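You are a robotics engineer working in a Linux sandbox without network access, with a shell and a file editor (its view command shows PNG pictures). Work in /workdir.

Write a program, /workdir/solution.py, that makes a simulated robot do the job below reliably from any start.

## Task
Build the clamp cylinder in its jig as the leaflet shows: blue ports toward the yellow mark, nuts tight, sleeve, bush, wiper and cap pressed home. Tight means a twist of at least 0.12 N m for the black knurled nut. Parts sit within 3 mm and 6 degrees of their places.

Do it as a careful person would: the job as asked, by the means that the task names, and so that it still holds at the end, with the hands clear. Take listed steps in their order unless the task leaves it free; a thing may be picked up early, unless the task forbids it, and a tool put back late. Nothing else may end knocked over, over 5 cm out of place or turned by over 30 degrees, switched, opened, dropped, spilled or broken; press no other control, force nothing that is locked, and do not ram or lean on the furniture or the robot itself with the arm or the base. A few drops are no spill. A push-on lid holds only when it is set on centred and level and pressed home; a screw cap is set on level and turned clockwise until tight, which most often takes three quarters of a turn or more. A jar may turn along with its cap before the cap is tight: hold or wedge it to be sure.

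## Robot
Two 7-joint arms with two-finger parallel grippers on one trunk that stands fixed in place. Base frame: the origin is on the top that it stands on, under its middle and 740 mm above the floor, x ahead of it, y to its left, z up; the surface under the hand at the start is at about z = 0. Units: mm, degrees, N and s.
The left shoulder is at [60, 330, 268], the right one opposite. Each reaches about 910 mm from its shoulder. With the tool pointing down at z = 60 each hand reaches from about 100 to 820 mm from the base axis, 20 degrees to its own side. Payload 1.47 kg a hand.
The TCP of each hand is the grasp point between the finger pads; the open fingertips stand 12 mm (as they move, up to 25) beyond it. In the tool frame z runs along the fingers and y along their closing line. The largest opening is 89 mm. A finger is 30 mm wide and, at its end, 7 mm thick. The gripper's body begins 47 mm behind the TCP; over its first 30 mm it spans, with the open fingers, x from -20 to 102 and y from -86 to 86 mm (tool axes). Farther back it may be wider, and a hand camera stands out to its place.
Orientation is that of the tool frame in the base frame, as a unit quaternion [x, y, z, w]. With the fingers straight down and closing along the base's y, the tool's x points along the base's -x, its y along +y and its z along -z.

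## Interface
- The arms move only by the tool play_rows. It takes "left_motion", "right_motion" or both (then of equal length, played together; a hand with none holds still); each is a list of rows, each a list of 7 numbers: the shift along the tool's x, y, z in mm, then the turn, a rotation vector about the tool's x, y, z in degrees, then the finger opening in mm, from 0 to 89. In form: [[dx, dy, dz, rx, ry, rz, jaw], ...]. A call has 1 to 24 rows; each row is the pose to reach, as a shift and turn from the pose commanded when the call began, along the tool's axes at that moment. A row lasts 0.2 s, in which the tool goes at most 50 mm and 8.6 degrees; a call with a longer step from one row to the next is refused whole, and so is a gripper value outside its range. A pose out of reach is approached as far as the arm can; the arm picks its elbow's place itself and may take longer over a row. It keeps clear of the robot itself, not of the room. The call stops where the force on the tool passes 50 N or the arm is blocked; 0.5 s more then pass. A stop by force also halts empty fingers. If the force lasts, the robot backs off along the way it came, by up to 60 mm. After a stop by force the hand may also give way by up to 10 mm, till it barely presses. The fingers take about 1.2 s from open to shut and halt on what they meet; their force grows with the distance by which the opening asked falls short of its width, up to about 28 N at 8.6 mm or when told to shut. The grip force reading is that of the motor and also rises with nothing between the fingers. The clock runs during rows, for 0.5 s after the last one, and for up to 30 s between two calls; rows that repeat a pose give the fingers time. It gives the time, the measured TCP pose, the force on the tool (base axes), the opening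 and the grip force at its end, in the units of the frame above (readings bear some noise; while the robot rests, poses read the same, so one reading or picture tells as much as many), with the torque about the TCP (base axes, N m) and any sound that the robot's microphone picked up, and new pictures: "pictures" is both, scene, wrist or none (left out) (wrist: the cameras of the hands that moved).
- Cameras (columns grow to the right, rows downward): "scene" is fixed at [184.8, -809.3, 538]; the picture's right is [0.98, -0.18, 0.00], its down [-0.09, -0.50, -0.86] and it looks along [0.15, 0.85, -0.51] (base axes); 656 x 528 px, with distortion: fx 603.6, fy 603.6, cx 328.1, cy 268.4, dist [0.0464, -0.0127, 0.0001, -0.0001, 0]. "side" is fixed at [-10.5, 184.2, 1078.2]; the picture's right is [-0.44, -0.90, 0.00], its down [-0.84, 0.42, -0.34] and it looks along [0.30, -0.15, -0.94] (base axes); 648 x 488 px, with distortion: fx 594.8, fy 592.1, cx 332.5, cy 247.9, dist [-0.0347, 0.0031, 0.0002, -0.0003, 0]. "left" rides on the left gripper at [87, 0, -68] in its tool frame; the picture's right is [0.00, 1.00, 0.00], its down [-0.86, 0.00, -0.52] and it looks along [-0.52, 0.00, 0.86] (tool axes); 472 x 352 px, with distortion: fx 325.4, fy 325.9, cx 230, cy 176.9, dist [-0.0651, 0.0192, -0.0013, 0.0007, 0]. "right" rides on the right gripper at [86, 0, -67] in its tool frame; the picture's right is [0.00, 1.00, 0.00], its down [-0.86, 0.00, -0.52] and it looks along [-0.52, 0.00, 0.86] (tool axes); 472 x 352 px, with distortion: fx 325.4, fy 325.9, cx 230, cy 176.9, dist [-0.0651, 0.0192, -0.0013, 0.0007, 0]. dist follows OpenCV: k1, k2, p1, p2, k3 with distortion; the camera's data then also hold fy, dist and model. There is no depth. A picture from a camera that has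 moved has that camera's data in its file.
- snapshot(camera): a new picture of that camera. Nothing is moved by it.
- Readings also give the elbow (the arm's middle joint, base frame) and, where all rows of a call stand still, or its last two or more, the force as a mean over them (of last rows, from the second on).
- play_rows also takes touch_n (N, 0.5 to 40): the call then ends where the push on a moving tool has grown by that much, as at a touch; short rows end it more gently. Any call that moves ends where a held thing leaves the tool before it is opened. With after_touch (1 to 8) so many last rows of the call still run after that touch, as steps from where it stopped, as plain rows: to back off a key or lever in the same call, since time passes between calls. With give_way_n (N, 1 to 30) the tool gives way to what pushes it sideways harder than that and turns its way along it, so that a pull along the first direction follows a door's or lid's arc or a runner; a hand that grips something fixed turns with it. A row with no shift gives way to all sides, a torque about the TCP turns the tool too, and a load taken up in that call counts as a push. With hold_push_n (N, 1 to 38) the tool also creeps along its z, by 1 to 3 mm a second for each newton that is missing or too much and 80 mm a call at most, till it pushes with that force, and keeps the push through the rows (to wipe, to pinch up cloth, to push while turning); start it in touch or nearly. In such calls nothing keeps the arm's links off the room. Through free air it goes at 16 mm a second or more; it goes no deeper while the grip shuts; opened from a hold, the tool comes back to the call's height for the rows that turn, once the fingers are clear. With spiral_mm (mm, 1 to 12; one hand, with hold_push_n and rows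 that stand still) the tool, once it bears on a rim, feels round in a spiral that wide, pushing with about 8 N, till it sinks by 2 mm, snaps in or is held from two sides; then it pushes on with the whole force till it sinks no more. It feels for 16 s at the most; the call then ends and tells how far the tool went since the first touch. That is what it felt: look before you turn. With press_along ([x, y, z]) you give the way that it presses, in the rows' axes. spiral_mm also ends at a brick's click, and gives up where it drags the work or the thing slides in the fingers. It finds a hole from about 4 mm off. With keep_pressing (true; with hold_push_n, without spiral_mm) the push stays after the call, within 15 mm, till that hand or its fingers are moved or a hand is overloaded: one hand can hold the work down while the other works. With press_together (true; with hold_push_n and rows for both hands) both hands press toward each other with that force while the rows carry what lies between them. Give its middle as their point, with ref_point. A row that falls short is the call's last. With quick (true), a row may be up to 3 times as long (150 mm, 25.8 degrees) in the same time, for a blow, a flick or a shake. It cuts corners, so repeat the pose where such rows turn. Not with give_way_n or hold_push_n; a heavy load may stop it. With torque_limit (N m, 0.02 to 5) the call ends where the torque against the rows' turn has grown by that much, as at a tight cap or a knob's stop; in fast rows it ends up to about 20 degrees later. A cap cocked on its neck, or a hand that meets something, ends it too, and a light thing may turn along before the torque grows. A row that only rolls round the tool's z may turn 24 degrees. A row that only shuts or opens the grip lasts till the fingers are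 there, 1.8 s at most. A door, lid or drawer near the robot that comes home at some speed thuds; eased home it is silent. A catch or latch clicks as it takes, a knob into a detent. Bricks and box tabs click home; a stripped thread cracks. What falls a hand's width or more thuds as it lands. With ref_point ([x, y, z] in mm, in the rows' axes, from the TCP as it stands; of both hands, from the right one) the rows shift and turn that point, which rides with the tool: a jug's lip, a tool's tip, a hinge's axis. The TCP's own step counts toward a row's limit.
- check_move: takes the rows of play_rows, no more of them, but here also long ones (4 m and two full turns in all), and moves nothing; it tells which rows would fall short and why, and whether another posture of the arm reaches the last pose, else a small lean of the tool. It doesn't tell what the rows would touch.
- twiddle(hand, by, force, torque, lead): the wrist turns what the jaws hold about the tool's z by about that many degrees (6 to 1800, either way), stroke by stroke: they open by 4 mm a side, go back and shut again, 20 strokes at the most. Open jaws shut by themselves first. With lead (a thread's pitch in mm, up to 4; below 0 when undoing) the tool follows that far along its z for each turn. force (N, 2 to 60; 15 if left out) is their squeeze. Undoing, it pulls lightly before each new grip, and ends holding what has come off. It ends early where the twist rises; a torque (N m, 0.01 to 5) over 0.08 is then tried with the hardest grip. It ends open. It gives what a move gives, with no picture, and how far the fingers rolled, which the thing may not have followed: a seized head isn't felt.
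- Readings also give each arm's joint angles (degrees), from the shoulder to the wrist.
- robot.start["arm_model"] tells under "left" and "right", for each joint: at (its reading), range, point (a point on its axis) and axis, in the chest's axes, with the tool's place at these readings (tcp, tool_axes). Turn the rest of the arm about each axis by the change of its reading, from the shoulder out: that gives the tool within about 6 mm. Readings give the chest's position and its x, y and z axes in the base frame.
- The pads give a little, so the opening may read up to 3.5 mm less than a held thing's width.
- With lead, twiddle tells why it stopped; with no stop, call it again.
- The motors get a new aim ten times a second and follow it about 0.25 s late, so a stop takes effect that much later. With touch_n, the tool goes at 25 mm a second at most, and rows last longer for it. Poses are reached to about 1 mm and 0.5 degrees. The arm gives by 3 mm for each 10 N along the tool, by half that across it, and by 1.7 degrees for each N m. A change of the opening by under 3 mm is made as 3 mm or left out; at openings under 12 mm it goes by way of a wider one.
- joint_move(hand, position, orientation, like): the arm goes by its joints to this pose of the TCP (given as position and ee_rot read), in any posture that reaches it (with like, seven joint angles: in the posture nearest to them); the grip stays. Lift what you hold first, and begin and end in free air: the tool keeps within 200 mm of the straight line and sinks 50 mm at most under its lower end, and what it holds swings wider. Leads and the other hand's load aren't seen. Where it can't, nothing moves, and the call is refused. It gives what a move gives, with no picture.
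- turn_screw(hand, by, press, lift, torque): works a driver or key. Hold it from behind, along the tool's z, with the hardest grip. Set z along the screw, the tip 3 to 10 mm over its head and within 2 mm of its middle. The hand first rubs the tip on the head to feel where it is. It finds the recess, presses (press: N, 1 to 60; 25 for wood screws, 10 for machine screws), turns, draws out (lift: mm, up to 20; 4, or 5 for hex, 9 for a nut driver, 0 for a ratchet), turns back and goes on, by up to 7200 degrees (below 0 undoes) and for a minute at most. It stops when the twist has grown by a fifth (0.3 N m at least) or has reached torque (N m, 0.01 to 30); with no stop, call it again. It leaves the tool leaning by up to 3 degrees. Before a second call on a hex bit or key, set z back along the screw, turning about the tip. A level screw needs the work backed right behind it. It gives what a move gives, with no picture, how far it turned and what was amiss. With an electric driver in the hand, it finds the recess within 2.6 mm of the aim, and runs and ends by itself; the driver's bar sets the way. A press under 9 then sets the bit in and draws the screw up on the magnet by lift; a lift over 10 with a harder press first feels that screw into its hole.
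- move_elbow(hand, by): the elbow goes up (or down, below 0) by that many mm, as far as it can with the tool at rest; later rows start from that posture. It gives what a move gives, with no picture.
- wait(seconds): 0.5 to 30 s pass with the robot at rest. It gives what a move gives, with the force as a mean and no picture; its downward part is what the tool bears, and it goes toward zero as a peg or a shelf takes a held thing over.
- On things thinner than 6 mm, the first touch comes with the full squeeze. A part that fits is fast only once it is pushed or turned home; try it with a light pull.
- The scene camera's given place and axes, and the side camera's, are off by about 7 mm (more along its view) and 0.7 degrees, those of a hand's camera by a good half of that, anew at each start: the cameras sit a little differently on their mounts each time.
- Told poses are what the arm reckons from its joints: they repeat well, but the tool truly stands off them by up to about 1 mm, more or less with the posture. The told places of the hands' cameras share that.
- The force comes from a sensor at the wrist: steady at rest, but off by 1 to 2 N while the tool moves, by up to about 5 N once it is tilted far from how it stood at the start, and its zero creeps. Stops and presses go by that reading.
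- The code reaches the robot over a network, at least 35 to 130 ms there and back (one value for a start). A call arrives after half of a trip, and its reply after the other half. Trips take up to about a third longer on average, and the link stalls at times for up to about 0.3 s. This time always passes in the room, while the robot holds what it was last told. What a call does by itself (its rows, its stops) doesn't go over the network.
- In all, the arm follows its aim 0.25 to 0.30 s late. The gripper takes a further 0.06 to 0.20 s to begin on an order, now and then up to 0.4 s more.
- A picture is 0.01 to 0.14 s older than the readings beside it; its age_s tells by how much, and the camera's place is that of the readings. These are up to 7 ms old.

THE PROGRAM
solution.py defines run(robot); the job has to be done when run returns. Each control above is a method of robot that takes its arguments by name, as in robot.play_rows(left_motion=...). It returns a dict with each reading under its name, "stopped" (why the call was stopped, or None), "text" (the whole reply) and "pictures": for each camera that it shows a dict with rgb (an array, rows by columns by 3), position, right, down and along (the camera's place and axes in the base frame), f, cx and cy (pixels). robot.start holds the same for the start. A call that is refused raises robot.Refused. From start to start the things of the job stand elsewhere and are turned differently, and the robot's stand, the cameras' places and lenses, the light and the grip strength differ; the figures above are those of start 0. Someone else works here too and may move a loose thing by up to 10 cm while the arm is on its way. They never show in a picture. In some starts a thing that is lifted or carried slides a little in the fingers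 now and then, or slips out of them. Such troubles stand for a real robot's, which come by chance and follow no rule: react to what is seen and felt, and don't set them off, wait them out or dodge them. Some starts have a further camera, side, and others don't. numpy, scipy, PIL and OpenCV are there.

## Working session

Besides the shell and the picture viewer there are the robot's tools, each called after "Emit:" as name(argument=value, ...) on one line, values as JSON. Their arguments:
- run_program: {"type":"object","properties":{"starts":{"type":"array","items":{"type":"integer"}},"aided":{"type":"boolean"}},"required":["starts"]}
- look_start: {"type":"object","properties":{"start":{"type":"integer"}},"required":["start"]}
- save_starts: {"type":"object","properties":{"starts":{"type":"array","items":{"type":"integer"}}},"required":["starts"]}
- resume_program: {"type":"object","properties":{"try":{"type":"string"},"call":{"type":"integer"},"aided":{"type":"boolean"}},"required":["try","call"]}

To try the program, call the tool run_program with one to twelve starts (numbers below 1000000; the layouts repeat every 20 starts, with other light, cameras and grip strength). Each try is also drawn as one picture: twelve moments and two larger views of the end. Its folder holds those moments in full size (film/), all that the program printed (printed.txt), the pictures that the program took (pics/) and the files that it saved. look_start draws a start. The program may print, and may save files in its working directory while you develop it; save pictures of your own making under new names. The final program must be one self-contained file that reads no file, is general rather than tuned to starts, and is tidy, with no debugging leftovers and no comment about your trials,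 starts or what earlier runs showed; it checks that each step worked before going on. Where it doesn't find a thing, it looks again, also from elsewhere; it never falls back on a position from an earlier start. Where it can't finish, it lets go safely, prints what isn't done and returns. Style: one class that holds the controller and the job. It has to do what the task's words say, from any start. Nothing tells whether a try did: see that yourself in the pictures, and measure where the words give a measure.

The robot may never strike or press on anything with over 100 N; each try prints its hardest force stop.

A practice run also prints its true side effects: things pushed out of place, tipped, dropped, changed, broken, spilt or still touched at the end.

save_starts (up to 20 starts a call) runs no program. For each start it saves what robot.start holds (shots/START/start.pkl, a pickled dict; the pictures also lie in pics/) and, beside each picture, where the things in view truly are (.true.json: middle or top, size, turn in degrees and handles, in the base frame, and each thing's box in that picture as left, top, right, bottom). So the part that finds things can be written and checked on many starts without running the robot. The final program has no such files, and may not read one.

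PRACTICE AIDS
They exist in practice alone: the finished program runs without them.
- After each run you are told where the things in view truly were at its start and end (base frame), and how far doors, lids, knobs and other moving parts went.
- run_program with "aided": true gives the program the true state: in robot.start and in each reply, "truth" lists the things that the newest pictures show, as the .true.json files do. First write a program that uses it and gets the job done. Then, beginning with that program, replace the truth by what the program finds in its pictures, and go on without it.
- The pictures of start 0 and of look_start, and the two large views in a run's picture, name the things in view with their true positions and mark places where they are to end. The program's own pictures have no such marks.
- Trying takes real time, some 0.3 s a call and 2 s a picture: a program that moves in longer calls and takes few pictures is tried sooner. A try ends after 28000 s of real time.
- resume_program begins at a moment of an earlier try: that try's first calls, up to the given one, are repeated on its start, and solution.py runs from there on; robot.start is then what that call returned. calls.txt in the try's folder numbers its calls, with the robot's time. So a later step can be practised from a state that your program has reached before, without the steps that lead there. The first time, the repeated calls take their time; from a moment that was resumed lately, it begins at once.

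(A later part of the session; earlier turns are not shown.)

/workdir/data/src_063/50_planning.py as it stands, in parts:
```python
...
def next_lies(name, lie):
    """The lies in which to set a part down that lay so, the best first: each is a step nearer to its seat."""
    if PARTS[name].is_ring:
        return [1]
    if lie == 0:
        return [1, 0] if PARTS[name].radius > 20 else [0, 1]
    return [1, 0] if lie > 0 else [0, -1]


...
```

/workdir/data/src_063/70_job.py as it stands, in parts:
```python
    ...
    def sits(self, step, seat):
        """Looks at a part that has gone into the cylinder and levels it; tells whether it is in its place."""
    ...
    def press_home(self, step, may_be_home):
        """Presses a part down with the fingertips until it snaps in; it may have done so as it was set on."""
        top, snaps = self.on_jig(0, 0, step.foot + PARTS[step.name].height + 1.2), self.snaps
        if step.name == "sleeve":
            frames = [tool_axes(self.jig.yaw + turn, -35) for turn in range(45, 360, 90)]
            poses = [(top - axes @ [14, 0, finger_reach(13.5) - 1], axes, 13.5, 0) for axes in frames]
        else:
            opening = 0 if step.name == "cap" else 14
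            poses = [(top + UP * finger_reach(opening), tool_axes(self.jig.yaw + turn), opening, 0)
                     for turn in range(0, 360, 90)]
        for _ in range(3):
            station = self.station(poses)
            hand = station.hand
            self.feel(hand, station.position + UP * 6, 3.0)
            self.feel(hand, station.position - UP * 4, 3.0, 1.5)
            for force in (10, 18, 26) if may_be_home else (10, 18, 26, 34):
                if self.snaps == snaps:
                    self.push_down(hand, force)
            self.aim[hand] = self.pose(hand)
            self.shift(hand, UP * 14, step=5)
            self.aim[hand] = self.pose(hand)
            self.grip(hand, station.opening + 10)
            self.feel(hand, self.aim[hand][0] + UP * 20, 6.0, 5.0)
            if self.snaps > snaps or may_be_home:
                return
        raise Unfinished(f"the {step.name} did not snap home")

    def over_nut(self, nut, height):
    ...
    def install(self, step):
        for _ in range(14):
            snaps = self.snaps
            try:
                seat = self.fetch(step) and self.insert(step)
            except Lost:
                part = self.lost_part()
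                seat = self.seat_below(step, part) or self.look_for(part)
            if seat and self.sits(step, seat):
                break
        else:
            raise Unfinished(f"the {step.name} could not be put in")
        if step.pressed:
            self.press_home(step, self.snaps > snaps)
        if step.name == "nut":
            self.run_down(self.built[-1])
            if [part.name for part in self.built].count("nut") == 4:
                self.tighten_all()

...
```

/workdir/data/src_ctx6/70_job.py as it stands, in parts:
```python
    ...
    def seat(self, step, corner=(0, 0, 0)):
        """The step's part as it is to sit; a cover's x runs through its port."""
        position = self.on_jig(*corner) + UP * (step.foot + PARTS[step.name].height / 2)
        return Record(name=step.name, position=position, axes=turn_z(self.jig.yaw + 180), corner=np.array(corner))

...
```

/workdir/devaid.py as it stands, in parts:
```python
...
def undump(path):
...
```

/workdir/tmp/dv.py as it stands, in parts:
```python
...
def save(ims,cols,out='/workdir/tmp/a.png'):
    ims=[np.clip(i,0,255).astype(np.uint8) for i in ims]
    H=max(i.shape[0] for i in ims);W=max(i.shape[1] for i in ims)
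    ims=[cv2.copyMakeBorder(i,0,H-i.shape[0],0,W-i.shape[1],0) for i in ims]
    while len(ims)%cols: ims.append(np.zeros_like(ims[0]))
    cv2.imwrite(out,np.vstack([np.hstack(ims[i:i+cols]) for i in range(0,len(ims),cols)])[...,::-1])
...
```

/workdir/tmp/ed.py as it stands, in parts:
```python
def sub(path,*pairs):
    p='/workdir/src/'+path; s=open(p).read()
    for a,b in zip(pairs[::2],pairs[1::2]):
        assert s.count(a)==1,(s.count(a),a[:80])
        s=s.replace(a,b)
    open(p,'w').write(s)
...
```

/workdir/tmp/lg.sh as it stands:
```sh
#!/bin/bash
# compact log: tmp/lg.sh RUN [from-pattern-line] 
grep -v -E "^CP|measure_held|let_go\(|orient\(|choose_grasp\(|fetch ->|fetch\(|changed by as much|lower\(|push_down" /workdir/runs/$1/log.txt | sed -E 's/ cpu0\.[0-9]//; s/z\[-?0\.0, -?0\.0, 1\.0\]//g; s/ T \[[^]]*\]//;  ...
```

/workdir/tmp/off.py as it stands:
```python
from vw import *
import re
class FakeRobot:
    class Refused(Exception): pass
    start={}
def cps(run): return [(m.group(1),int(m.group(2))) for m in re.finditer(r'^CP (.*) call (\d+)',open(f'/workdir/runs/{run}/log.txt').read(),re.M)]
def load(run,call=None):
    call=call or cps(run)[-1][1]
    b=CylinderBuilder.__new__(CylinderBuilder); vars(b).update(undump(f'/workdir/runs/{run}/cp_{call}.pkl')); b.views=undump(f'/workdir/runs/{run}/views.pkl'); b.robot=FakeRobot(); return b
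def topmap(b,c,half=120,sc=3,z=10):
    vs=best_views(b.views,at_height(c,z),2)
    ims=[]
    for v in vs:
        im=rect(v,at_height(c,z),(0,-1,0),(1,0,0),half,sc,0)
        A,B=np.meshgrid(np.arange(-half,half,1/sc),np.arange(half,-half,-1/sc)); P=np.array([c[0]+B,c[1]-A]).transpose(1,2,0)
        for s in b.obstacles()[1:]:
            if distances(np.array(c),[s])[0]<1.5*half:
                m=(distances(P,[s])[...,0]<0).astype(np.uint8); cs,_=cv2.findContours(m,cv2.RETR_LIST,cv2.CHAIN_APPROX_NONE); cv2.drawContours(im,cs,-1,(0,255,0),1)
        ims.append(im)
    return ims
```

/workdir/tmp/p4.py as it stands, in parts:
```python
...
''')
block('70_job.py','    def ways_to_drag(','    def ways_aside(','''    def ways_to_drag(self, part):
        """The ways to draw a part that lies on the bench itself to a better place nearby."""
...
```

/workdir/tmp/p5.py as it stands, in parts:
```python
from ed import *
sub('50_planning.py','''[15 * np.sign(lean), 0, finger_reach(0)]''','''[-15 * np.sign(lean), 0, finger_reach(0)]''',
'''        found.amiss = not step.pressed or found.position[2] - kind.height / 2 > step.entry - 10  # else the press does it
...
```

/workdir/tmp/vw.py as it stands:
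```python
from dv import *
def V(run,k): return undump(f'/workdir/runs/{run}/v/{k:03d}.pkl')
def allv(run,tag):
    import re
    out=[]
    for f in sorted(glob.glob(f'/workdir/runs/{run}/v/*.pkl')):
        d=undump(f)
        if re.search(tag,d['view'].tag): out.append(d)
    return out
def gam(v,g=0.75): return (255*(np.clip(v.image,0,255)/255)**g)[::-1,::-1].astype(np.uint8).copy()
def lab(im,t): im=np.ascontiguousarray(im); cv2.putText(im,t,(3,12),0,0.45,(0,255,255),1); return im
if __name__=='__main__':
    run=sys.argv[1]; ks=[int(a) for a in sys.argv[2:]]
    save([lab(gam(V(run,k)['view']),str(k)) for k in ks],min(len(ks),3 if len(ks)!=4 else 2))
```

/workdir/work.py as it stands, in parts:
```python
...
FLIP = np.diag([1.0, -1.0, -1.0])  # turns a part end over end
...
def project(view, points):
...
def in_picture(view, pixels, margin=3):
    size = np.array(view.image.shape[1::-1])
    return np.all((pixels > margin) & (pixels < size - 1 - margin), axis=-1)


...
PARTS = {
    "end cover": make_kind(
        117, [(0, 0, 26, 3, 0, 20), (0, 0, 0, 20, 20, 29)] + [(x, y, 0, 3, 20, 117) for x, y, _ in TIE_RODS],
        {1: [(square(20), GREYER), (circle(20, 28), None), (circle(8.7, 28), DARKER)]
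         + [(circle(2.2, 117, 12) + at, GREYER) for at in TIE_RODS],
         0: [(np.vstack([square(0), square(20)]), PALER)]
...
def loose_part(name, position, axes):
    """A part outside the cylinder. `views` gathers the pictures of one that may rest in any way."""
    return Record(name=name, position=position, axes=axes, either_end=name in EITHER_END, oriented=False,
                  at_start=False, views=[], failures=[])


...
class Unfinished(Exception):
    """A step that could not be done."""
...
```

View /workdir/tmp/a.png

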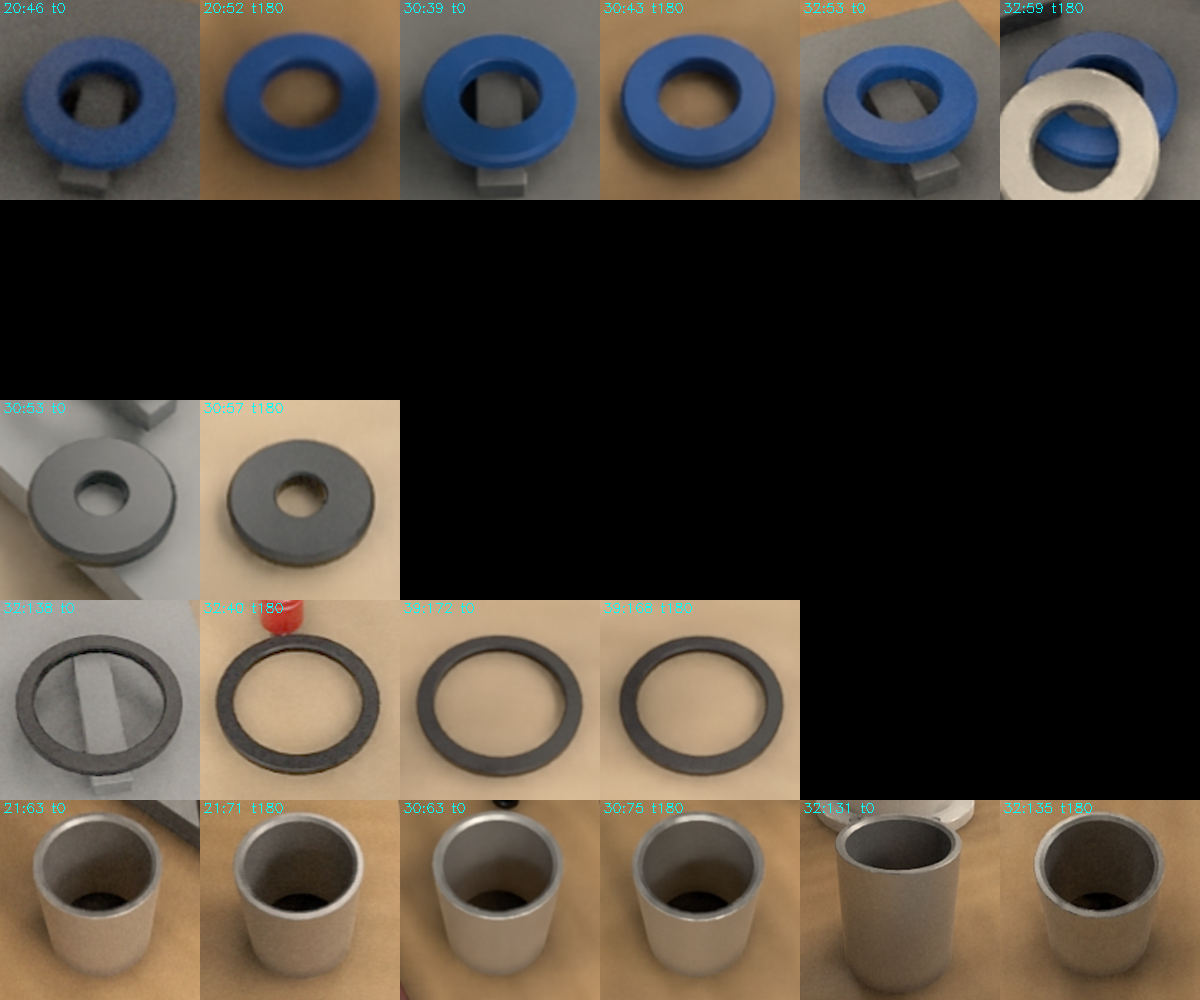

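View /workdir/tmp/b.png

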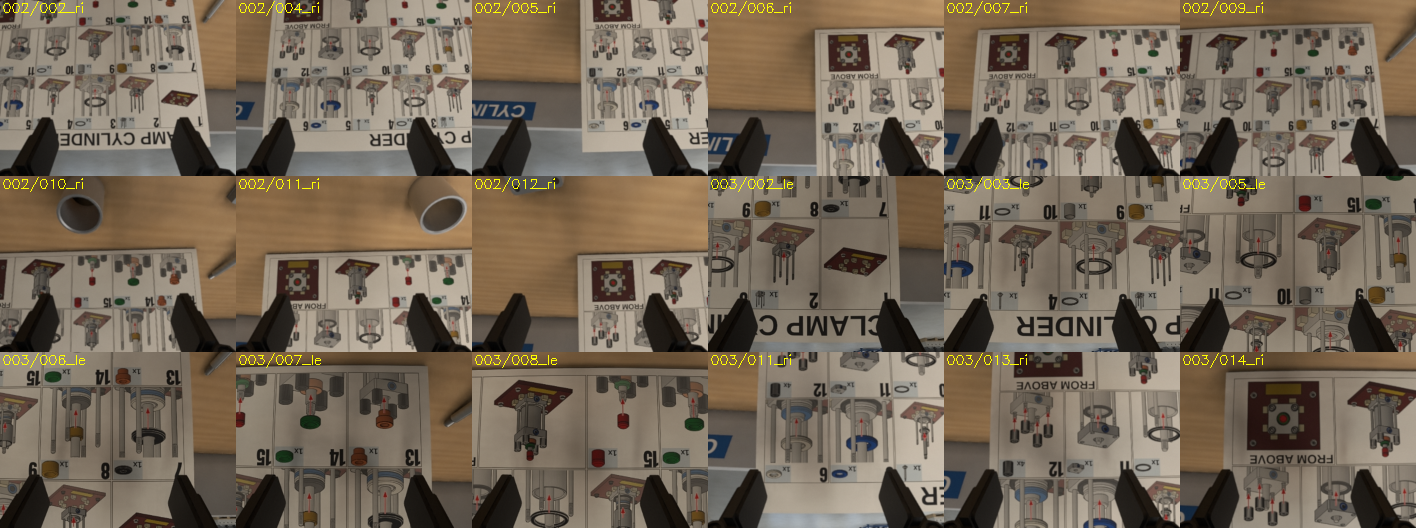

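```bash
cd /workdir; cat tmp/ed.py; cd tmp; python3 - <<'E'
from ed import *
sub('70_job.py','''        """Presses a part down with the fingertips until it snaps in; it may have done so as it was set on."""
''','''        """Presses a part down with the fingertips; tells whether it has snapped in, now or as it was set on."""
''','''            if self.snaps > snaps or may_be_home:
                return
        raise Unfinished(f"the {step.name} did not snap home")
''','''            if self.snaps > snaps or may_be_home:
                return True
        return False
''','''            if seat and self.sits(step, seat):
                break
        else:
            raise Unfinished(f"the {step.name} could not be put in")
        if step.pressed:
            self.press_home(step, self.snaps > snaps)
''','''            if not (seat and self.sits(step, seat)):
                continue
            if not step.pressed or self.press_home(step, self.snaps > snaps):
                break
            if step.name != "wiper":
                raise Unfinished(f"the {step.name} did not snap home")
            # The wiper's faces look alike, but it snaps in only one way up.
            self.built.remove(seat)
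            self.loose.append(loose_part(seat.name, seat.position, seat.axes @ FLIP))
        else:
            raise Unfinished(f"the {step.name} could not be put in")
''')
sub('50_planning.py','''    if PARTS[name].is_ring:
        return [1]
''','''    if PARTS[name].is_ring and lie >= 0:
        return [1]
''')
E
cd ..; python3 build.py; python3 tmp/lint.py; for s in 31 37; do echo == $s; tmp/lg.sh 063_start$s | grep -n -A40 "INJECTED" | head -70; done
```

```text
def sub(path,*pairs):
    p='/workdir/src/'+path; s=open(p).read()
    for a,b in zip(pairs[::2],pairs[1::2]):
        assert s.count(a)==1,(s.count(a),a[:80])
        s=s.replace(a,b)
    open(p,'w').write(s)
def block(path,start,end,new):
    """replace from start marker up to (not incl.) end marker"""
    p='/workdir/src/'+path; s=open(p).read()
    assert s.count(start)==1,(s.count(start),start)
    i=s.index(start); j=len(s) if end is None else s.index(end,i+len(start))
    open(p,'w').write(s[:i]+new+s[j:])
2299 lines
undefined set()
self.? set()
unused set() set()
long []
== 31
24:INJECTED LOST 80.1 end cover [385.4 -77.6 285.6]
25-look_for(end cover@[385.4 -77.6 244. ] ) t80
26-search([385.4 -77.6 244. ], fn, [view0,view1,view2,view3]) t80
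27-look 19 left 
28-add_parts([view19], [[ 125.4 -337.6],[645.4 182.4]], [view0,view1,view2,view3], 0.90) t82
29-look 20 left 
30-add_parts([view19,view20], [[ 125.4 -337.6],[645.4 182.4]], [view0,view1,view2,view3], 0.90) t87
31-look 21 left 
32-add_parts([view19,view20,view21], [[ 79.8 -360.1],[599.8 159.9]], [view0,view1,view2,view3], 0.90) t91
33-look 22 left 
34-add_parts([view19,view20,view21,view22], [[ 269.8 -360. ],[789.8 160. ]], [view0,view1,view2,view3], 0.90) t95
35-look 23 left 
36-add_parts([view20,view21,view22,view23], [[ 79.6 -160.1],[599.6 359.9]], [view0,view1,view2,view3], 0.90) t101
37-look 24 right 
38-add_parts([view21,view22,view23,view24], [[ 80. -560.1],[600. -40.1]], [view0,view1,view2,view3], 0.90) t108
39-look 25 right 
40-add_parts([view22,view23,view24,view25], [[ 269.6 -160. ],[789.6 360. ]], [view0,view1,view2,view3], 0.90) t114
41-look 26 right 
42-add_parts([view23,view24,view25,view26], [[-110.2 -360.3],[409.8 159.7]], [view0,view1,view2,view3], 0.90) t118
43-look 27 right 
44-add_parts([view24,view25,view26,view27], [[ 270. -560.],[790. -40.]], [view0,view1,view2,view3], 0.90) t123
45-look 28 right 
46-add_parts([view25,view26,view27,view28], [[-110.4 -160.3],[409.6 359.7]], [view0,view1,view2,view3], 0.90) t128
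47-look 29 right 
48-add_parts([view26,view27,view28,view29], [[-110. -560.3],[410. -40.3]], [view0,view1,view2,view3], 0.90) t133
49-look 30 right 
50-add_parts([view27,view28,view29,view30], [[ 459.8 -359.8],[979.8 160.2]], [view0,view1,view2,view3], 0.90) t138
51-look 31 left 
52-add_parts([view28,view29,view30,view31], [[ 459.6 -159.8],[979.6 360.2]], [view0,view1,view2,view3], 0.90) t145
53-look 32 left 
54-add_parts([view29,view30,view31,view32], [[79.5 39.9],[599.5 559.9]], [view0,view1,view2,view3], 0.90) t150
55-look 33 right 
56-add_parts([view30,view31,view32,view33], [[ 460. -559.8],[980. -39.8]], [view0,view1,view2,view3], 0.90) t160
57-look 34 right 
58-add_parts([view31,view32,view33,view34], [[269.5 40. ],[789.5 560. ]], [view0,view1,view2,view3], 0.90) t164
59-look 35 right 
60-add_parts([view32,view33,view34,view35], [[ 80.2 -760.1],[ 600.2 -240.1]], [view0,view1,view2,view3], 0.90) t168
61-look 36 left 
62-add_parts([view33,view34,view35,view36], [[-110.5 39.7],[409.5 559.7]], [view0,view1,view2,view3], 0.90) t177
63-look 37 right 
64-add_parts([view34,view35,view36,view37], [[ 270.2 -760. ],[ 790.2 -240. ]], [view0,view1,view2,view3], 0.90) t186
== 37
20:INJECTED LOST 72.6 end cover [349.2 222.7 285.7]
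21-look_for(end cover@[349.1 222.8 243.8] ) t73
22-search([349.1 222.8 243.8], fn, [view0,view1,view2,view3]) t73
23-look 18 left 
24-add_parts([view18], [[ 89.1 -37.2],[609.1 482.8]], [view0,view1,view2,view3], 0.90) t77
25-look 19 left 
26-add_parts([view18,view19], [[ 89.1 -37.2],[609.1 482.8]], [view0,view1,view2,view3], 0.90) t80
27-look 20 left 
28-add_parts([view18,view19,view20], [[ 30. -61.4],[550. 458.6]], [view0,view1,view2,view3], 0.90) t84
29-look 21 left 
30-add_parts([view18,view19,view20,view21], [[220. -60.8],[740. 459.2]], [view0,view1,view2,view3], 0.90) t88
31-look 22 left 
32-add_parts([view19,view20,view21,view22], [[ 29.4 138.6],[549.4 658.6]], [view0,view1,view2,view3], 0.90) t94
33-look 23 left 
34-add_parts([view20,view21,view22,view23], [[219.4 139.2],[739.4 659.2]], [view0,view1,view2,view3], 0.90) t98
35-look 24 left 
36-add_parts([view21,view22,view23,view24], [[ 30.7 -261.4],[550.7 258.6]], [view0,view1,view2,view3], 0.90) t102
37-look 25 left 
38-add_parts([view22,view23,view24,view25], [[-159.9 -62. ],[360.1 458. ]], [view0,view1,view2,view3], 0.90) t106
39-look 26 left 
40-add_parts([view23,view24,view25,view26], [[ 220.7 -260.8],[740.7 259.2]], [view0,view1,view2,view3], 0.90) t110
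41-look 27 left 
42-add_parts([view24,view25,view26,view27], [[-160.6 138. ],[359.4 658. ]], [view0,view1,view2,view3], 0.90) t114
43-look 28 left 
44-add_parts([view25,view26,view27,view28], [[410. -60.3],[930. 459.7]], [view0,view1,view2,view3], 0.90) t119
45-look 29 left 
46-add_parts([view26,view27,view28,view29], [[-159.3 -262. ],[360.7 258. ]], [view0,view1,view2,view3], 0.90) t123
47-come_down FAILED left [611.1 415.4 226.3]
48-come_down FAILED left [653.8 458. 226.3]
49-look 30 left 
50-add_parts([view27,view28,view29,view30], [[409.4 139.7],[929.4 659.7]], [view0,view1,view2,view3], 0.90) t134
51-look 31 left 
52-add_parts([view28,view29,view30,view31], [[ 28.8 338.6],[548.8 858.6]], [view0,view1,view2,view3], 0.90) t140
53-look 32 left 
54-add_parts([view29,view30,view31,view32], [[ 410.7 -260.3],[930.7 259.7]], [view0,view1,view2,view3], 0.90) t144
55-look 33 left 
56-add_parts([view30,view31,view32,view33], [[218.8 339.1],[738.8 859.1]], [view0,view1,view2,view3], 0.90) t150
57-look 34 left 
58-add_parts([view31,view32,view33,view34], [[ 31.3 -461.4],[551.3 58.6]], [view0,view1,view2,view3], 0.90) t155
59-look 35 right 
60-add_parts([view32,view33,view34,view35], [[ 221.3 -460.8],[741.3 59.2]], [view0,view1,view2,view3], 0.90) t163
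```

```bash
cd /workdir/tmp; cat > t65.py <<'E'
from off import *
ims=[]
for r in ('063_start31','063_start37'):
    n=0
    for f in sorted(glob.glob(f'/workdir/runs/{r}/v/*.pkl'))[3:30]:
        d=undump(f); v=d['view']
        T=[t for t in v.truth or [] if t['name']=='end cover']
        if not T or 'search' not in v.tag: continue
        c=np.array(T[0]['centre'],float); p=project(v,c)
        if not in_picture(v,p[None],30)[0]: continue
        print(r,v.k,T[0],p)
        if n<3: ims.append(lab(gam(v),f'{r[-2:]}:{v.k}'))
        n+=1
save(ims,3)
E
python3 t65.py; cat t60.py
```

```text
063_start31 23 {'name': 'end cover', 'centre': [308.0, 138.0, 49.0], 'size': [58.0, 58.0, 117.0], 'yaw': 115.0, 'tilt': 67, 'foot_top_z': [0.0, 99.0]} [230.95 220.86]
063_start31 32 {'name': 'end cover', 'centre': [308.0, 138.0, 49.0], 'size': [58.0, 58.0, 117.0], 'yaw': 115.0, 'tilt': 67, 'foot_top_z': [0.0, 99.0]} [414.72 201.42]
063_start37 22 {'name': 'end cover', 'centre': [349.0, 433.0, 54.0], 'size': [58.0, 58.0, 117.0], 'yaw': 15.0, 'tilt': 73, 'foot_top_z': [-2.0, 110.0]} [150.77 148.89]
063_start37 23 {'name': 'end cover', 'centre': [349.0, 433.0, 54.0], 'size': [58.0, 58.0, 117.0], 'yaw': 15.0, 'tilt': 73, 'foot_top_z': [-2.0, 110.0]} [194.12 299.5 ]
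063_start37 31 {'name': 'end cover', 'centre': [349.0, 433.0, 54.0], 'size': [58.0, 58.0, 117.0], 'yaw': 15.0, 'tilt': 73, 'foot_top_z': [-2.0, 110.0]} [368.99 283.7 ]
from off import *
import time
run,stockrun=sys.argv[1],sys.argv[2]; ks=[int(k) for k in sys.argv[4:]]; name=sys.argv[3]
b=load(stockrun,cps(stockrun)[0][1])
for n in range(1,len(ks)+1):
    ds=[V(run,k) for k in ks[:n]][-4:]; vs=[d['view'] for d in ds]; d=ds[-1]
    b.loose,b.built,b.held,b.unseen=d['loose'],d['built'],d['held'],None
    wanted=b.missing()
    known=[p for p in b.loose if not PARTS[p.name].is_ring]
    known=b.arm_bases()+[s for p in known+b.built for s in solids_of(p)]
    T=[x for v in vs for x in (v.truth or []) if TNAME.get(x['name'])==name]; c=np.array(T[0]['centre'])
    t=time.time(); f=find_parts(vs,wanted,b.furniture,known,(c[:2]-260,c[:2]+260)); t=time.time()-t
    print(n,[n for n in wanted if wanted[n]],c,T[0]['tilt'],[(p.name,p.position.round(1),p.axes[:,2].round(2).tolist(),round(p.match,2),round(p.quality,2)) for p in f],round(t,1))
```

View /workdir/tmp/a.png

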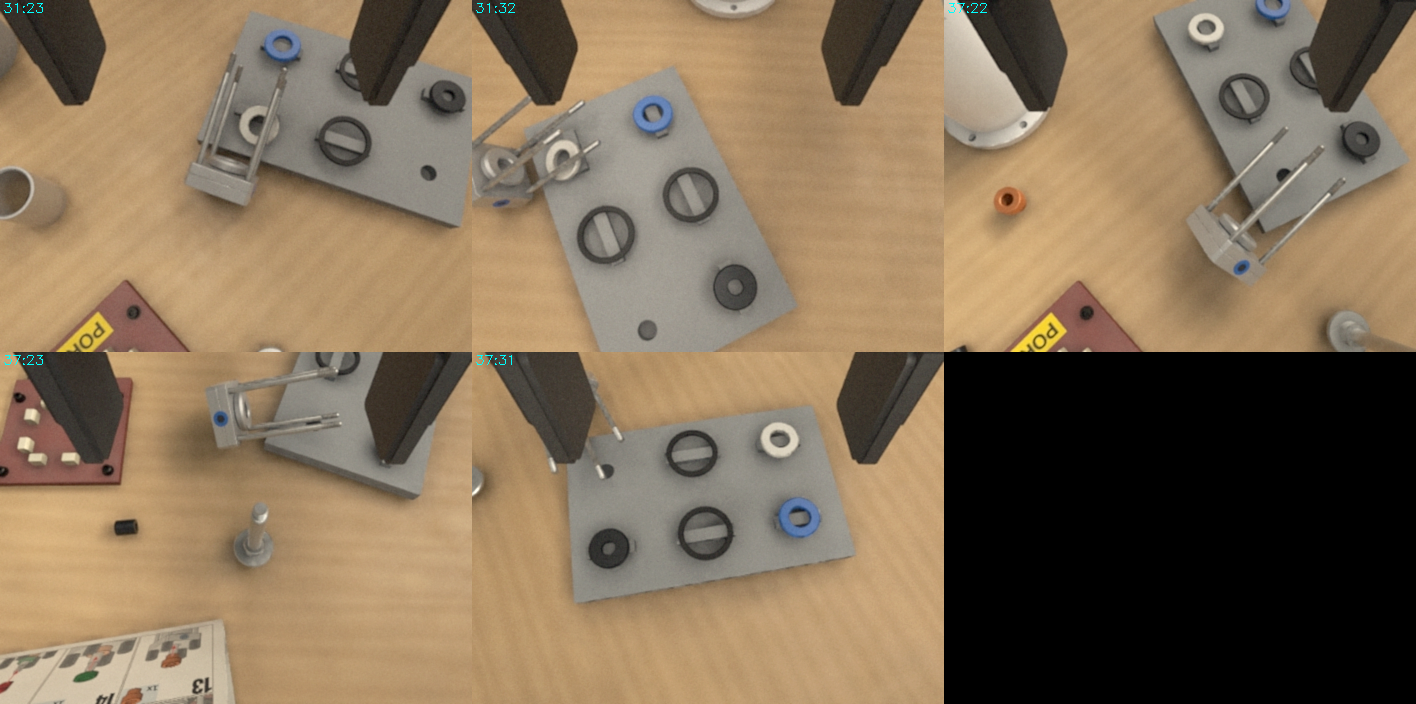

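```bash
cd /workdir; for d in runs/04[0-7]* runs/049* runs/05[3689]* runs/062*; do [ -f $d/log.txt ] || continue; n=$(grep -c "^CP " $d/log.txt); l=$(grep -E "^ +LOST" $d/log.txt | sed -E 's/.*(end cover|gasket|piston rod|blue seal|white ring|piston plate|sleeve|barrel|rod cover|nut|bush|wiper|cap) \[([^]]*)\].*/\1@\2/' | awk -F@ '{split($2,a," "); printf "%s(z%d) ", $1, a[3]}'); echo "$(basename $d) cp$n: $l"; done | awk '$2!="cp0:"' | grep -v ": $" ; for d in runs/049* runs/05[3689]* runs/062*; do echo $d; done | wc -l
```

```text
042_start13 cp9: barrel(z230) barrel(z239) 
049_start0 cp4: piston rod(z205) 
049_start13 cp18: gasket(z164) rod cover(z253) 
053_start40 cp18: end cover(z252) piston rod(z234) piston plate(z233) gasket(z235) gasket(z167) nut(z75) 
053_start41 cp18: gasket(z166) 
053_start47 cp18: barrel(z239) rod cover(z249) nut(z42) 
056_start54 cp18: nut(z241) 
058_start60 cp18: rod cover(z50) nut(z305) nut(z211) 
059_start61 cp18: gasket(z166) 
059_start62 cp18: bush(z179) 
059_start63 cp17: wiper(z203) 
059_start64 cp18: end cover(z286) barrel(z278) gasket(z164) 
059_start68 cp18: gasket(z164) 
059_start69 cp18: bush(z54) 
062_start81 cp18: nut(z69) 
062_start88 cp18: barrel(z279) 
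49
```

```bash
cd /workdir; tmp/lg.sh 063_start39 | awk '/^install\(blue/{f=1} /^install\(barrel/{f=0} f' | grep -v "^feel\|^look \|^station\|add_parts" | cut -c1-150 | head -150
```

```text
install(blue seal) t314
orient -> True
choose_grasp -> grasp(left yaw210 lean0 aside0 d5.5 o51 c0.8) cpu2.6
pick(blue seal@[188.8 567.9 29.9] , grasp(left yaw210 lean0 aside0 d5.5 o51 c0.8)) t314
measure True blue seal@[190. 567.6 29.9] m0.93 n81 err [1. 0.6 0.9]
measure True blue seal@[189.9 567.3 29.2] m0.86 n104 err [0.9 0.3 0.2]
pick -> True
insert(blue seal) t330
HEARD 334.1 thud
INJECTED LOST 334.1 blue seal [294.6 383.4 233.3]
look_for(blue seal@[294.9 383.7 214.2] ) t334
search([294.9 383.7 214.2], fn, [view0,view1,view2,view3]) t334
look_closer(blue seal@[223.8 499.7 27.7] z[0.4, 0.26, 0.88]) t339
look_closer -> view48
measure True blue seal@[225.3 498.2 30.1] z[0.4, 0.25, 0.88] m0.91 n69 err [0.3 0.2 1.1]
orient -> True
move_aside(blue seal@[225.3 498.2 30.1] z[0.4, 0.25, 0.88]) t344
choose_grasp -> grasp(left yaw212 lean0 aside-6 d5.5 o51 c2.0) cpu1.0
pick(blue seal@[225.3 498.2 30.1] z[0.4, 0.25, 0.88], grasp(left yaw212 lean0 aside-6 d5.5 o51 c2.0)) t344
measure True blue seal@[225.4 498.5 30.3] z[0.32, 0.24, 0.92] m0.94 n82 err [0.4 0.5 1.3]
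measure True blue seal@[225.8 498.9 30.7] z[0.41, 0.12, 0.9] m0.96 n108 err [0.8 0.9 1.7]
pick -> False
move_aside -> True cpu1.9
orient -> True
move_aside(blue seal@[225.8 498.9 30.7] z[0.41, 0.12, 0.9]) t352
choose_grasp -> grasp(left yaw216 lean0 aside-6 d5.5 o51 c2.1) cpu1.5
pick(blue seal@[225.8 498.9 30.7] z[0.41, 0.12, 0.9], grasp(left yaw216 lean0 aside-6 d5.5 o51 c2.1)) t352
measure True blue seal@[226. 499. 31.1] z[0.47, 0.14, 0.87] m0.94 n82 err [1. 1. 2.1]
measure True blue seal@[225.8 499.1 30.4] z[0.37, 0.29, 0.88] m0.96 n107 err [0.8 1.1 1.4]
pick -> False cpu1.0
move_aside -> True cpu2.4
orient -> True
move_aside(blue seal@[225.8 499.1 30.4] z[0.37, 0.29, 0.88]) t360
choose_grasp -> grasp(left yaw199 lean-15 aside-10 d4.1 o51 c2.6) cpu1.2
pick(blue seal@[225.8 499.1 30.4] z[0.37, 0.29, 0.88], grasp(left yaw199 lean-15 aside-10 d4.1 o51 c2.6)) t360
measure True blue seal@[225.9 498.8 30. ] z[0.45, 0.16, 0.88] m0.95 n87 err [0.9 0.8 1. ]
measure True blue seal@[226.2 497.8 29.9] z[0.39, 0.21, 0.9] m0.95 n106 err [ 1.2 -0.2 0.9]
pick -> False
move_aside -> True cpu2.2
orient -> True
move_aside(blue seal@[226.2 497.8 29.9] z[0.39, 0.21, 0.9]) t376
choose_grasp -> grasp(left yaw208 lean0 aside-6 d5.5 o51 c2.7) cpu1.5
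pick(blue seal@[226.2 497.8 29.9] z[0.39, 0.21, 0.9], grasp(left yaw208 lean0 aside-6 d5.5 o51 c2.7)) t376
measure True blue seal@[223.7 501.1 31.2] z[0.39, 0.21, 0.9] m0.94 n82 err [1.7 1.1 3.2]
measure True blue seal@[222.5 499.9 27.9] z[0.31, 0.4, 0.86] m0.00 n107 err [-41.5 -24.1 5.9]
pick -> False cpu1.0
move_aside -> True cpu2.5
orient -> True
move_aside(blue seal@[222.5 499.9 27.9] z[0.31, 0.4, 0.86]) t385
choose_grasp -> grasp(left yaw212 lean0 aside-10 d5.5 o51 c3.8) cpu1.3
pick(blue seal@[222.5 499.9 27.9] z[0.31, 0.4, 0.86], grasp(left yaw212 lean0 aside-10 d5.5 o51 c3.8)) t385
measure False blue seal@[222.5 499.9 27.9] z[0.31, 0.4, 0.86] m0.00 n80 err [-41.5 -24.1 6.9]
lose_sight_of(blue seal@[222.5 499.9 27.9] z[0.31, 0.4, 0.86]) t391
look_for(blue seal@[222.5 499.9 27.9] z[0.31, 0.4, 0.86]) t391
search([222.5 499.9 27.9], fn, [view0,view1,view2,view3]) t391
look_closer(blue seal@[264. 524.5 21.4] ) t396
look_closer -> view59
measure True blue seal@[264.3 524.4 22.2] m0.93 n67 err [0.3 0.4 1.2]
pick -> False cpu2.9
move_aside -> True cpu4.2
orient -> True
choose_grasp -> grasp(left yaw285 lean0 aside0 d2.2 o51 c1.2)
pick(blue seal@[264.3 524.4 22.2] , grasp(left yaw285 lean0 aside0 d2.2 o51 c1.2)) t401
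measure True blue seal@[264.1 524.5 21.6] m0.94 n79 err [0.1 0.5 0.6]
measure True blue seal@[264. 524.5 21.4] m0.88 n102 err [-0. 0.5 0.4]
pick -> True cpu1.1
insert(blue seal) t419
LOST 423.8 play_rows stopped in row 1 (left hand): the held thing left the tool; the commanded pose is now the measured one blue seal [400.6 200.2 222
sits(blue seal, blue seal@[400.4 200.2 47. ] ) t424
SIGHT blue seal v 64 m0.08 t2 [-0.9 0.5 48.6] true [-0.4 2.8 99. ] 60 -> None
look_for(blue seal@[400.4 200.2 47. ] ) t441
search([400.4 200.2 47. ], fn, [view0,view1,view2,view3]) t441
look_closer(blue seal@[333.8 218. 20.3] z[0.37, -0.83, 0.42]) t444
look_closer -> view66
measure False blue seal@[333.8 218. 20.3] z[0.37, -0.83, 0.42] m0.03 n60 err [ -66.2 15. -125.7]
look_closer(blue seal@[400.4 228.5 29.5] z[-0.04, -1.0, -0.01]) t468
look_closer -> view72
measure False blue seal@[400.4 228.5 29.5] z[-0.04, -1.0, -0.01] m0.12 n54 err [ 0.4 25.5 -116.5]
sits -> True cpu40.0
install(white ring) t617
orient -> True
move_aside(white ring@[203.9 485.2 29.2] ) t617
choose_grasp -> grasp(left yaw210 lean-15 aside0 d5.5 o51 c1.0) cpu2.1
pick(white ring@[203.9 485.2 29.2] , grasp(left yaw210 lean-15 aside0 d5.5 o51 c1.0)) t617
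measure False white ring@[203.9 485.2 29.2] m0.02 n83 err [ 11.9 -12.8 3.2]
lose_sight_of(white ring@[203.9 485.2 29.2] ) t633
look_for(white ring@[203.9 485.2 29.2] ) t633
search([203.9 485.2 29.2], fn, [view0,view1,view2,view3]) t633
look_closer(white ring@[192. 496.7 27.2] z[-0.05, 0.3, 0.95]) t637
look_closer -> view99
measure True white ring@[191.6 497.1 24.6] z[-0.03, 0.29, 0.96] m0.89 n65 err [-0.4 -0.9 -1.4]
pick -> False cpu3.1
move_aside -> True cpu5.2
orient -> True
move_aside(white ring@[191.6 497.1 24.6] z[-0.03, 0.29, 0.96]) t642
choose_grasp -> grasp(left yaw295 lean-40 aside13 d3.5 o51 c4.7)
pick(white ring@[191.6 497.1 24.6] z[-0.03, 0.29, 0.96], grasp(left yaw295 lean-40 aside13 d3.5 o51 c4.7)) t642
measure True white ring@[191.8 497.2 25.1] z[-0.04, 0.29, 0.96] m0.93 n66 err [-0.2 -0.8 -0.9]
measure True white ring@[191.2 498.3 25.6] z[-0.06, 0.3, 0.95] m0.96 n119 err [-0.8 0.3 -0.4]
pick -> True
put_aside() t661
HEARD 666.7 thud
INJECTED LOST 666.7 white ring [252. 202.4 244.2]
look_for(white ring@[253.6 199.7 219.6] z[-0.05, 0.29, 0.95]) t667
search([253.6 199.7 219.6], fn, [view0,view1,view2,view3]) t667
look_closer(white ring@[249.4 251.7 2.8] ) t672
look_closer -> view103
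measure True white ring@[249.8 251.6 2.4] m0.91 n61 err [ 0.8 0.6 -0.6]
move_aside -> True cpu4.7
orient -> True
choose_grasp -> grasp(right yaw195 lean0 aside0 d0.4 o51 c4.3)
pick(white ring@[249.8 251.6 2.4] , grasp(right yaw195 lean0 aside0 d0.4 o51 c4.3)) t677
measure True white ring@[250.1 251.6 2.7] m0.89 n75 err [ 1.1 0.6 -0.3]
measure True white ring@[250.2 251.4 2.7] m0.91 n93 err [ 1.2 0.4 -0.3]
pick -> True cpu1.1
insert(white ring) t701
SLIDE white ring w 38.1 38.1 [0. 0. 0.] [0. 0. 0.]
insert -> white ring@[400.4 200.2 53. ] 
sits(white ring, white ring@[400.4 200.2 53. ] ) t721
SIGHT white ring v 106 m0.67 t22 [0.3 1.7 7.2] true [ 0.6 -1.2 10. ] 159 -> (False, 22)
nudge(white ring@[400.7 201.9 60.2] z[-0.12, 0.36, 0.92], white ring@[400.4 200.2 53. ] , 0) t728
SIGHT white ring v 107 m0.77 t25 [-0.5 1.7 7.6] true [-0.4 1.8 8. ] 155 -> (False, 25)
nudge(white ring@[399.9 201.9 60.6] z[-0.09, 0.42, 0.9], white ring@[400.4 200.2 53. ] , 1) t767
SIGHT white ring v 108 m0.76 t20 [-0.6 0.2 9.7] true [-0.4 -2.2 10. ] 161 -> (False, 20)
nudge(white ring@[399.9 200.4 62.7] z[-0.1, 0.32, 0.94], white ring@[400.4 200.2 53. ] , 2) t795
SIGHT white ring v 109 m0.73 t25 [-1. 0.7 9. ] true [-1.4 -2.2 10. ] 161 -> (False, 25)
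nudge(white ring@[399.5 200.9 62. ] z[-0.05, 0.41, 0.91], white ring@[400.4 200.2 53. ] , 3) t824
SIGHT white ring v 110 m0.70 t25 [-1.1 0.7 8.7] true [-1.4 -1.2 10. ] 161 -> (False, 25)
nudge(white ring@[399.4 200.8 61.7] z[-0.04, 0.42, 0.91], white ring@[400.4 200.2 53. ] , 4) t852
sits -> True cpu2.7
install(piston plate) t874
orient -> True
choose_grasp -> grasp(left yaw210 lean0 aside0 d5.5 o50 c0.0) cpu1.5
pick(piston plate@[366.4 599.6 29. ] , grasp(left yaw210 lean0 aside0 d5.5 o50 c0.0)) t874
measure True piston plate@[366.8 599.3 28.7] m0.93 n79 err [-0.2 0.3 -0.3]
measure True piston plate@[366.1 599.2 27.9] m0.74 n101 err [-0.9 0.2 -1.1]
pick -> True
insert(piston plate) t892
INJECTED LOST 894.7 piston plate [366.1 599.5 133. ]
look_for(piston plate@[366.2 599.6 114.5] z[-0.0, -0.01, 1.0]) t895
search([366.2 599.6 114.5], fn, [view0,view1,view2,view3]) t895
look_closer(piston plate@[366. 599.8 29.2] ) t899
look_closer -> view114
measure True piston plate@[366. 599.6 27.8] m0.93 n65 err [-0. -0.4 -1.2]
orient -> True
choose_grasp -> grasp(left yaw210 lean0 aside0 d5.5 o50 c0.0) cpu1.7
pick(piston plate@[366. 599.6 27.8] , grasp(left yaw210 lean0 aside0 d5.5 o50 c0.0)) t906
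measure True piston plate@[366.1 599.7 28. ] m0.94 n79 err [ 0.1 -0.3 -1. ]
measure True piston plate@[367. 600.1 30.2] z[-0.06, -0.04, 1.0] m0.75 n101 err [1. 0.1 1.2]
pick -> False cpu1.4
```

```bash
cd /workdir; tmp/lg.sh 063_start20 | awk '/^install\(gasket/{n++; f=1} /^install\((piston rod|rod cover)/{f=0} f' | grep -v "^feel\|^look \|^station\|add_parts\|^orient\|^search" | cut -c1-150 | head -120
```

```text
install(gasket) t132
choose_grasp -> grasp(left yaw165 lean0 aside0 d7.5 o64 c0.3) cpu1.9
pick(gasket@[358.1 373.9 28.1] , grasp(left yaw165 lean0 aside0 d7.5 o64 c0.3)) t132
measure True gasket@[357.8 374. 27.8] m0.95 n102 err [-0.2 0. -0.2]
measure True gasket@[358.4 374.2 28.1] m0.93 n129 err [0.4 0.2 0.1]
pick -> True
insert(gasket) t151
put_aside() t151
choose_grasp -> grasp(right yaw240 lean0 aside0 d0.0 o64 c1.0) cpu1.4
pick(gasket@[349.9 234.6 2. ] , grasp(right yaw240 lean0 aside0 d0.0 o64 c1.0)) t161
measure True gasket@[349.7 233.8 1.6] m0.95 n100 err [-0.3 -0.2 -0.4]
measure True gasket@[350. 234. 1.9] m0.96 n127 err [ 0. 0. -0.1]
pick -> True
insert(gasket) t184
put_aside() t184
INJECTED LOST 187.1 gasket [350.4 233.7 82.2]
look_for(gasket@[350. 232.9 58.9] ) t187
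look_closer(gasket@[350.6 231.9 1.8] ) t192
look_closer -> view30
measure True gasket@[350.7 232.1 2.2] m0.95 n86 err [-0.3 -0.9 0.2]
choose_grasp -> grasp(right yaw240 lean0 aside0 d0.2 o64 c1.0) cpu1.4
pick(gasket@[350.7 232.1 2.2] , grasp(right yaw240 lean0 aside0 d0.2 o64 c1.0)) t198
measure True gasket@[350.9 232.3 1.7] m0.95 n100 err [-0.1 -0.7 -0.3]
measure True gasket@[351.1 232.3 1.8] m0.96 n127 err [ 0.1 -0.7 -0.2]
pick -> True cpu1.1
insert(gasket) t218
SLIDE gasket w 27.2 27.2 [0. 0. 0.] [0. 0. 0.]
insert -> gasket@[350.1 49.4 32. ] 
sits(gasket, gasket@[350.1 49.4 32. ] ) t233
SIGHT gasket v 33 m0.57 t0 [ 0. -0. -0.2] true [-0.1 0.6 0. ] 0 -> (False, 0)
sits -> True
install(gasket) t983
choose_grasp -> grasp(left yaw165 lean0 aside0 d7.5 o64 c0.0)
pick(gasket@[374.3 456.3 27.7] , grasp(left yaw165 lean0 aside0 d7.5 o64 c0.0)) t983
measure True gasket@[374.5 456.3 27.6] m0.95 n102 err [ 0.5 0.3 -0.4]
measure True gasket@[374.3 456.4 28.3] m0.94 n129 err [0.3 0.4 0.3]
pick -> True
insert(gasket) t1002
HEARD 1005.0 thud
INJECTED LOST 1005.0 gasket [374.4 455.9 189.2]
look_for(gasket@[374.1 456. 170.8] ) t1005
look_closer(gasket@[387.6 460. 27.6] ) t1009
look_closer -> view87
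measure True gasket@[387.4 460.3 24.9] z[0.17, 0.02, 0.98] m0.67 n85 err [-0.6 0.3 0.9]
move_aside(gasket@[387.4 460.3 24.9] z[0.17, 0.02, 0.98]) t1015
move_aside -> False
free_up(gasket@[387.4 460.3 24.9] z[0.17, 0.02, 0.98]) t1015
free_up -> False
is_still_there(gasket@[387.4 460.3 24.9] z[0.17, 0.02, 0.98]) t1015
look_closer(gasket@[387.4 460.3 24.9] z[0.17, 0.02, 0.98]) t1015
look_closer -> view88
measure True gasket@[387.5 460.3 24.6] z[0.18, 0.03, 0.98] m0.95 n86 err [-0.5 0.3 0.6]
is_still_there -> True
drag(gasket@[387.5 460.3 24.6] z[0.18, 0.03, 0.98]) t1020
move_aside(gasket@[387.5 460.3 24.6] z[0.18, 0.03, 0.98]) t1020
move_aside -> False
free_up(gasket@[387.5 460.3 24.6] z[0.18, 0.03, 0.98]) t1020
free_up -> False
is_still_there(gasket@[387.5 460.3 24.6] z[0.18, 0.03, 0.98]) t1020
look_closer(gasket@[387.5 460.3 24.6] z[0.18, 0.03, 0.98]) t1020
look_closer -> view89
measure True gasket@[387.7 460.2 25.2] z[0.16, 0.02, 0.99] m0.95 n86 err [-0.3 0.2 1.2]
is_still_there -> True
drag(gasket@[387.7 460.2 25.2] z[0.16, 0.02, 0.99]) t1025
move_aside(gasket@[387.7 460.2 25.2] z[0.16, 0.02, 0.99]) t1025
move_aside -> False
free_up(gasket@[387.7 460.2 25.2] z[0.16, 0.02, 0.99]) t1025
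free_up -> False
is_still_there(gasket@[387.7 460.2 25.2] z[0.16, 0.02, 0.99]) t1025
look_closer(gasket@[387.7 460.2 25.2] z[0.16, 0.02, 0.99]) t1025
look_closer -> view90
measure True gasket@[388.1 460.1 25.5] z[0.15, 0.01, 0.99] m0.93 n86 err [0.1 0.1 1.5]
is_still_there -> True
drag(gasket@[388.1 460.1 25.5] z[0.15, 0.01, 0.99]) t1031
move_aside(gasket@[388.1 460.1 25.5] z[0.15, 0.01, 0.99]) t1031
move_aside -> False
free_up(gasket@[388.1 460.1 25.5] z[0.15, 0.01, 0.99]) t1031
free_up -> False
is_still_there(gasket@[388.1 460.1 25.5] z[0.15, 0.01, 0.99]) t1031
look_closer(gasket@[388.1 460.1 25.5] z[0.15, 0.01, 0.99]) t1031
look_closer -> view91
measure True gasket@[387.7 460.2 25.3] z[0.16, 0.0, 0.99] m0.95 n86 err [-0.3 0.2 1.3]
is_still_there -> True
drag(gasket@[387.7 460.2 25.3] z[0.16, 0.0, 0.99]) t1036
move_aside(gasket@[387.7 460.2 25.3] z[0.16, 0.0, 0.99]) t1036
move_aside -> False
free_up(gasket@[387.7 460.2 25.3] z[0.16, 0.0, 0.99]) t1036
free_up -> False
is_still_there(gasket@[387.7 460.2 25.3] z[0.16, 0.0, 0.99]) t1036
look_closer(gasket@[387.7 460.2 25.3] z[0.16, 0.0, 0.99]) t1036
look_closer -> view92
measure True gasket@[387.8 460.3 24.7] z[0.17, 0.01, 0.99] m0.95 n86 err [-0.2 0.3 0.7]
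is_still_there -> True
drag(gasket@[387.8 460.3 24.7] z[0.17, 0.01, 0.99]) t1041
move_aside(gasket@[387.8 460.3 24.7] z[0.17, 0.01, 0.99]) t1041
move_aside -> False
free_up(gasket@[387.8 460.3 24.7] z[0.17, 0.01, 0.99]) t1041
free_up -> False
is_still_there(gasket@[387.8 460.3 24.7] z[0.17, 0.01, 0.99]) t1041
look_closer(gasket@[387.8 460.3 24.7] z[0.17, 0.01, 0.99]) t1041
look_closer -> view93
measure True gasket@[387.5 460.2 24.8] z[0.16, 0.02, 0.99] m0.95 n87 err [-0.5 0.2 0.8]
is_still_there -> True
drag(gasket@[387.5 460.2 24.8] z[0.16, 0.02, 0.99]) t1046
move_aside(gasket@[387.5 460.2 24.8] z[0.16, 0.02, 0.99]) t1046
move_aside -> False
free_up(gasket@[387.5 460.2 24.8] z[0.16, 0.02, 0.99]) t1046
free_up -> False
is_still_there(gasket@[387.5 460.2 24.8] z[0.16, 0.02, 0.99]) t1046
look_closer(gasket@[387.5 460.2 24.8] z[0.16, 0.02, 0.99]) t1046
look_closer -> view94
measure True gasket@[387.8 460.1 24.8] z[0.17, 0.02, 0.99] m0.95 n86 err [-0.2 0.1 0.8]
is_still_there -> True
drag(gasket@[387.8 460.1 24.8] z[0.17, 0.02, 0.99]) t1052
move_aside(gasket@[387.8 460.1 24.8] z[0.17, 0.02, 0.99]) t1052
move_aside -> False
free_up(gasket@[387.8 460.1 24.8] z[0.17, 0.02, 0.99]) t1052
free_up -> False
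is_still_there(gasket@[387.8 460.1 24.8] z[0.17, 0.02, 0.99]) t1052
look_closer(gasket@[387.8 460.1 24.8] z[0.17, 0.02, 0.99]) t1052
```

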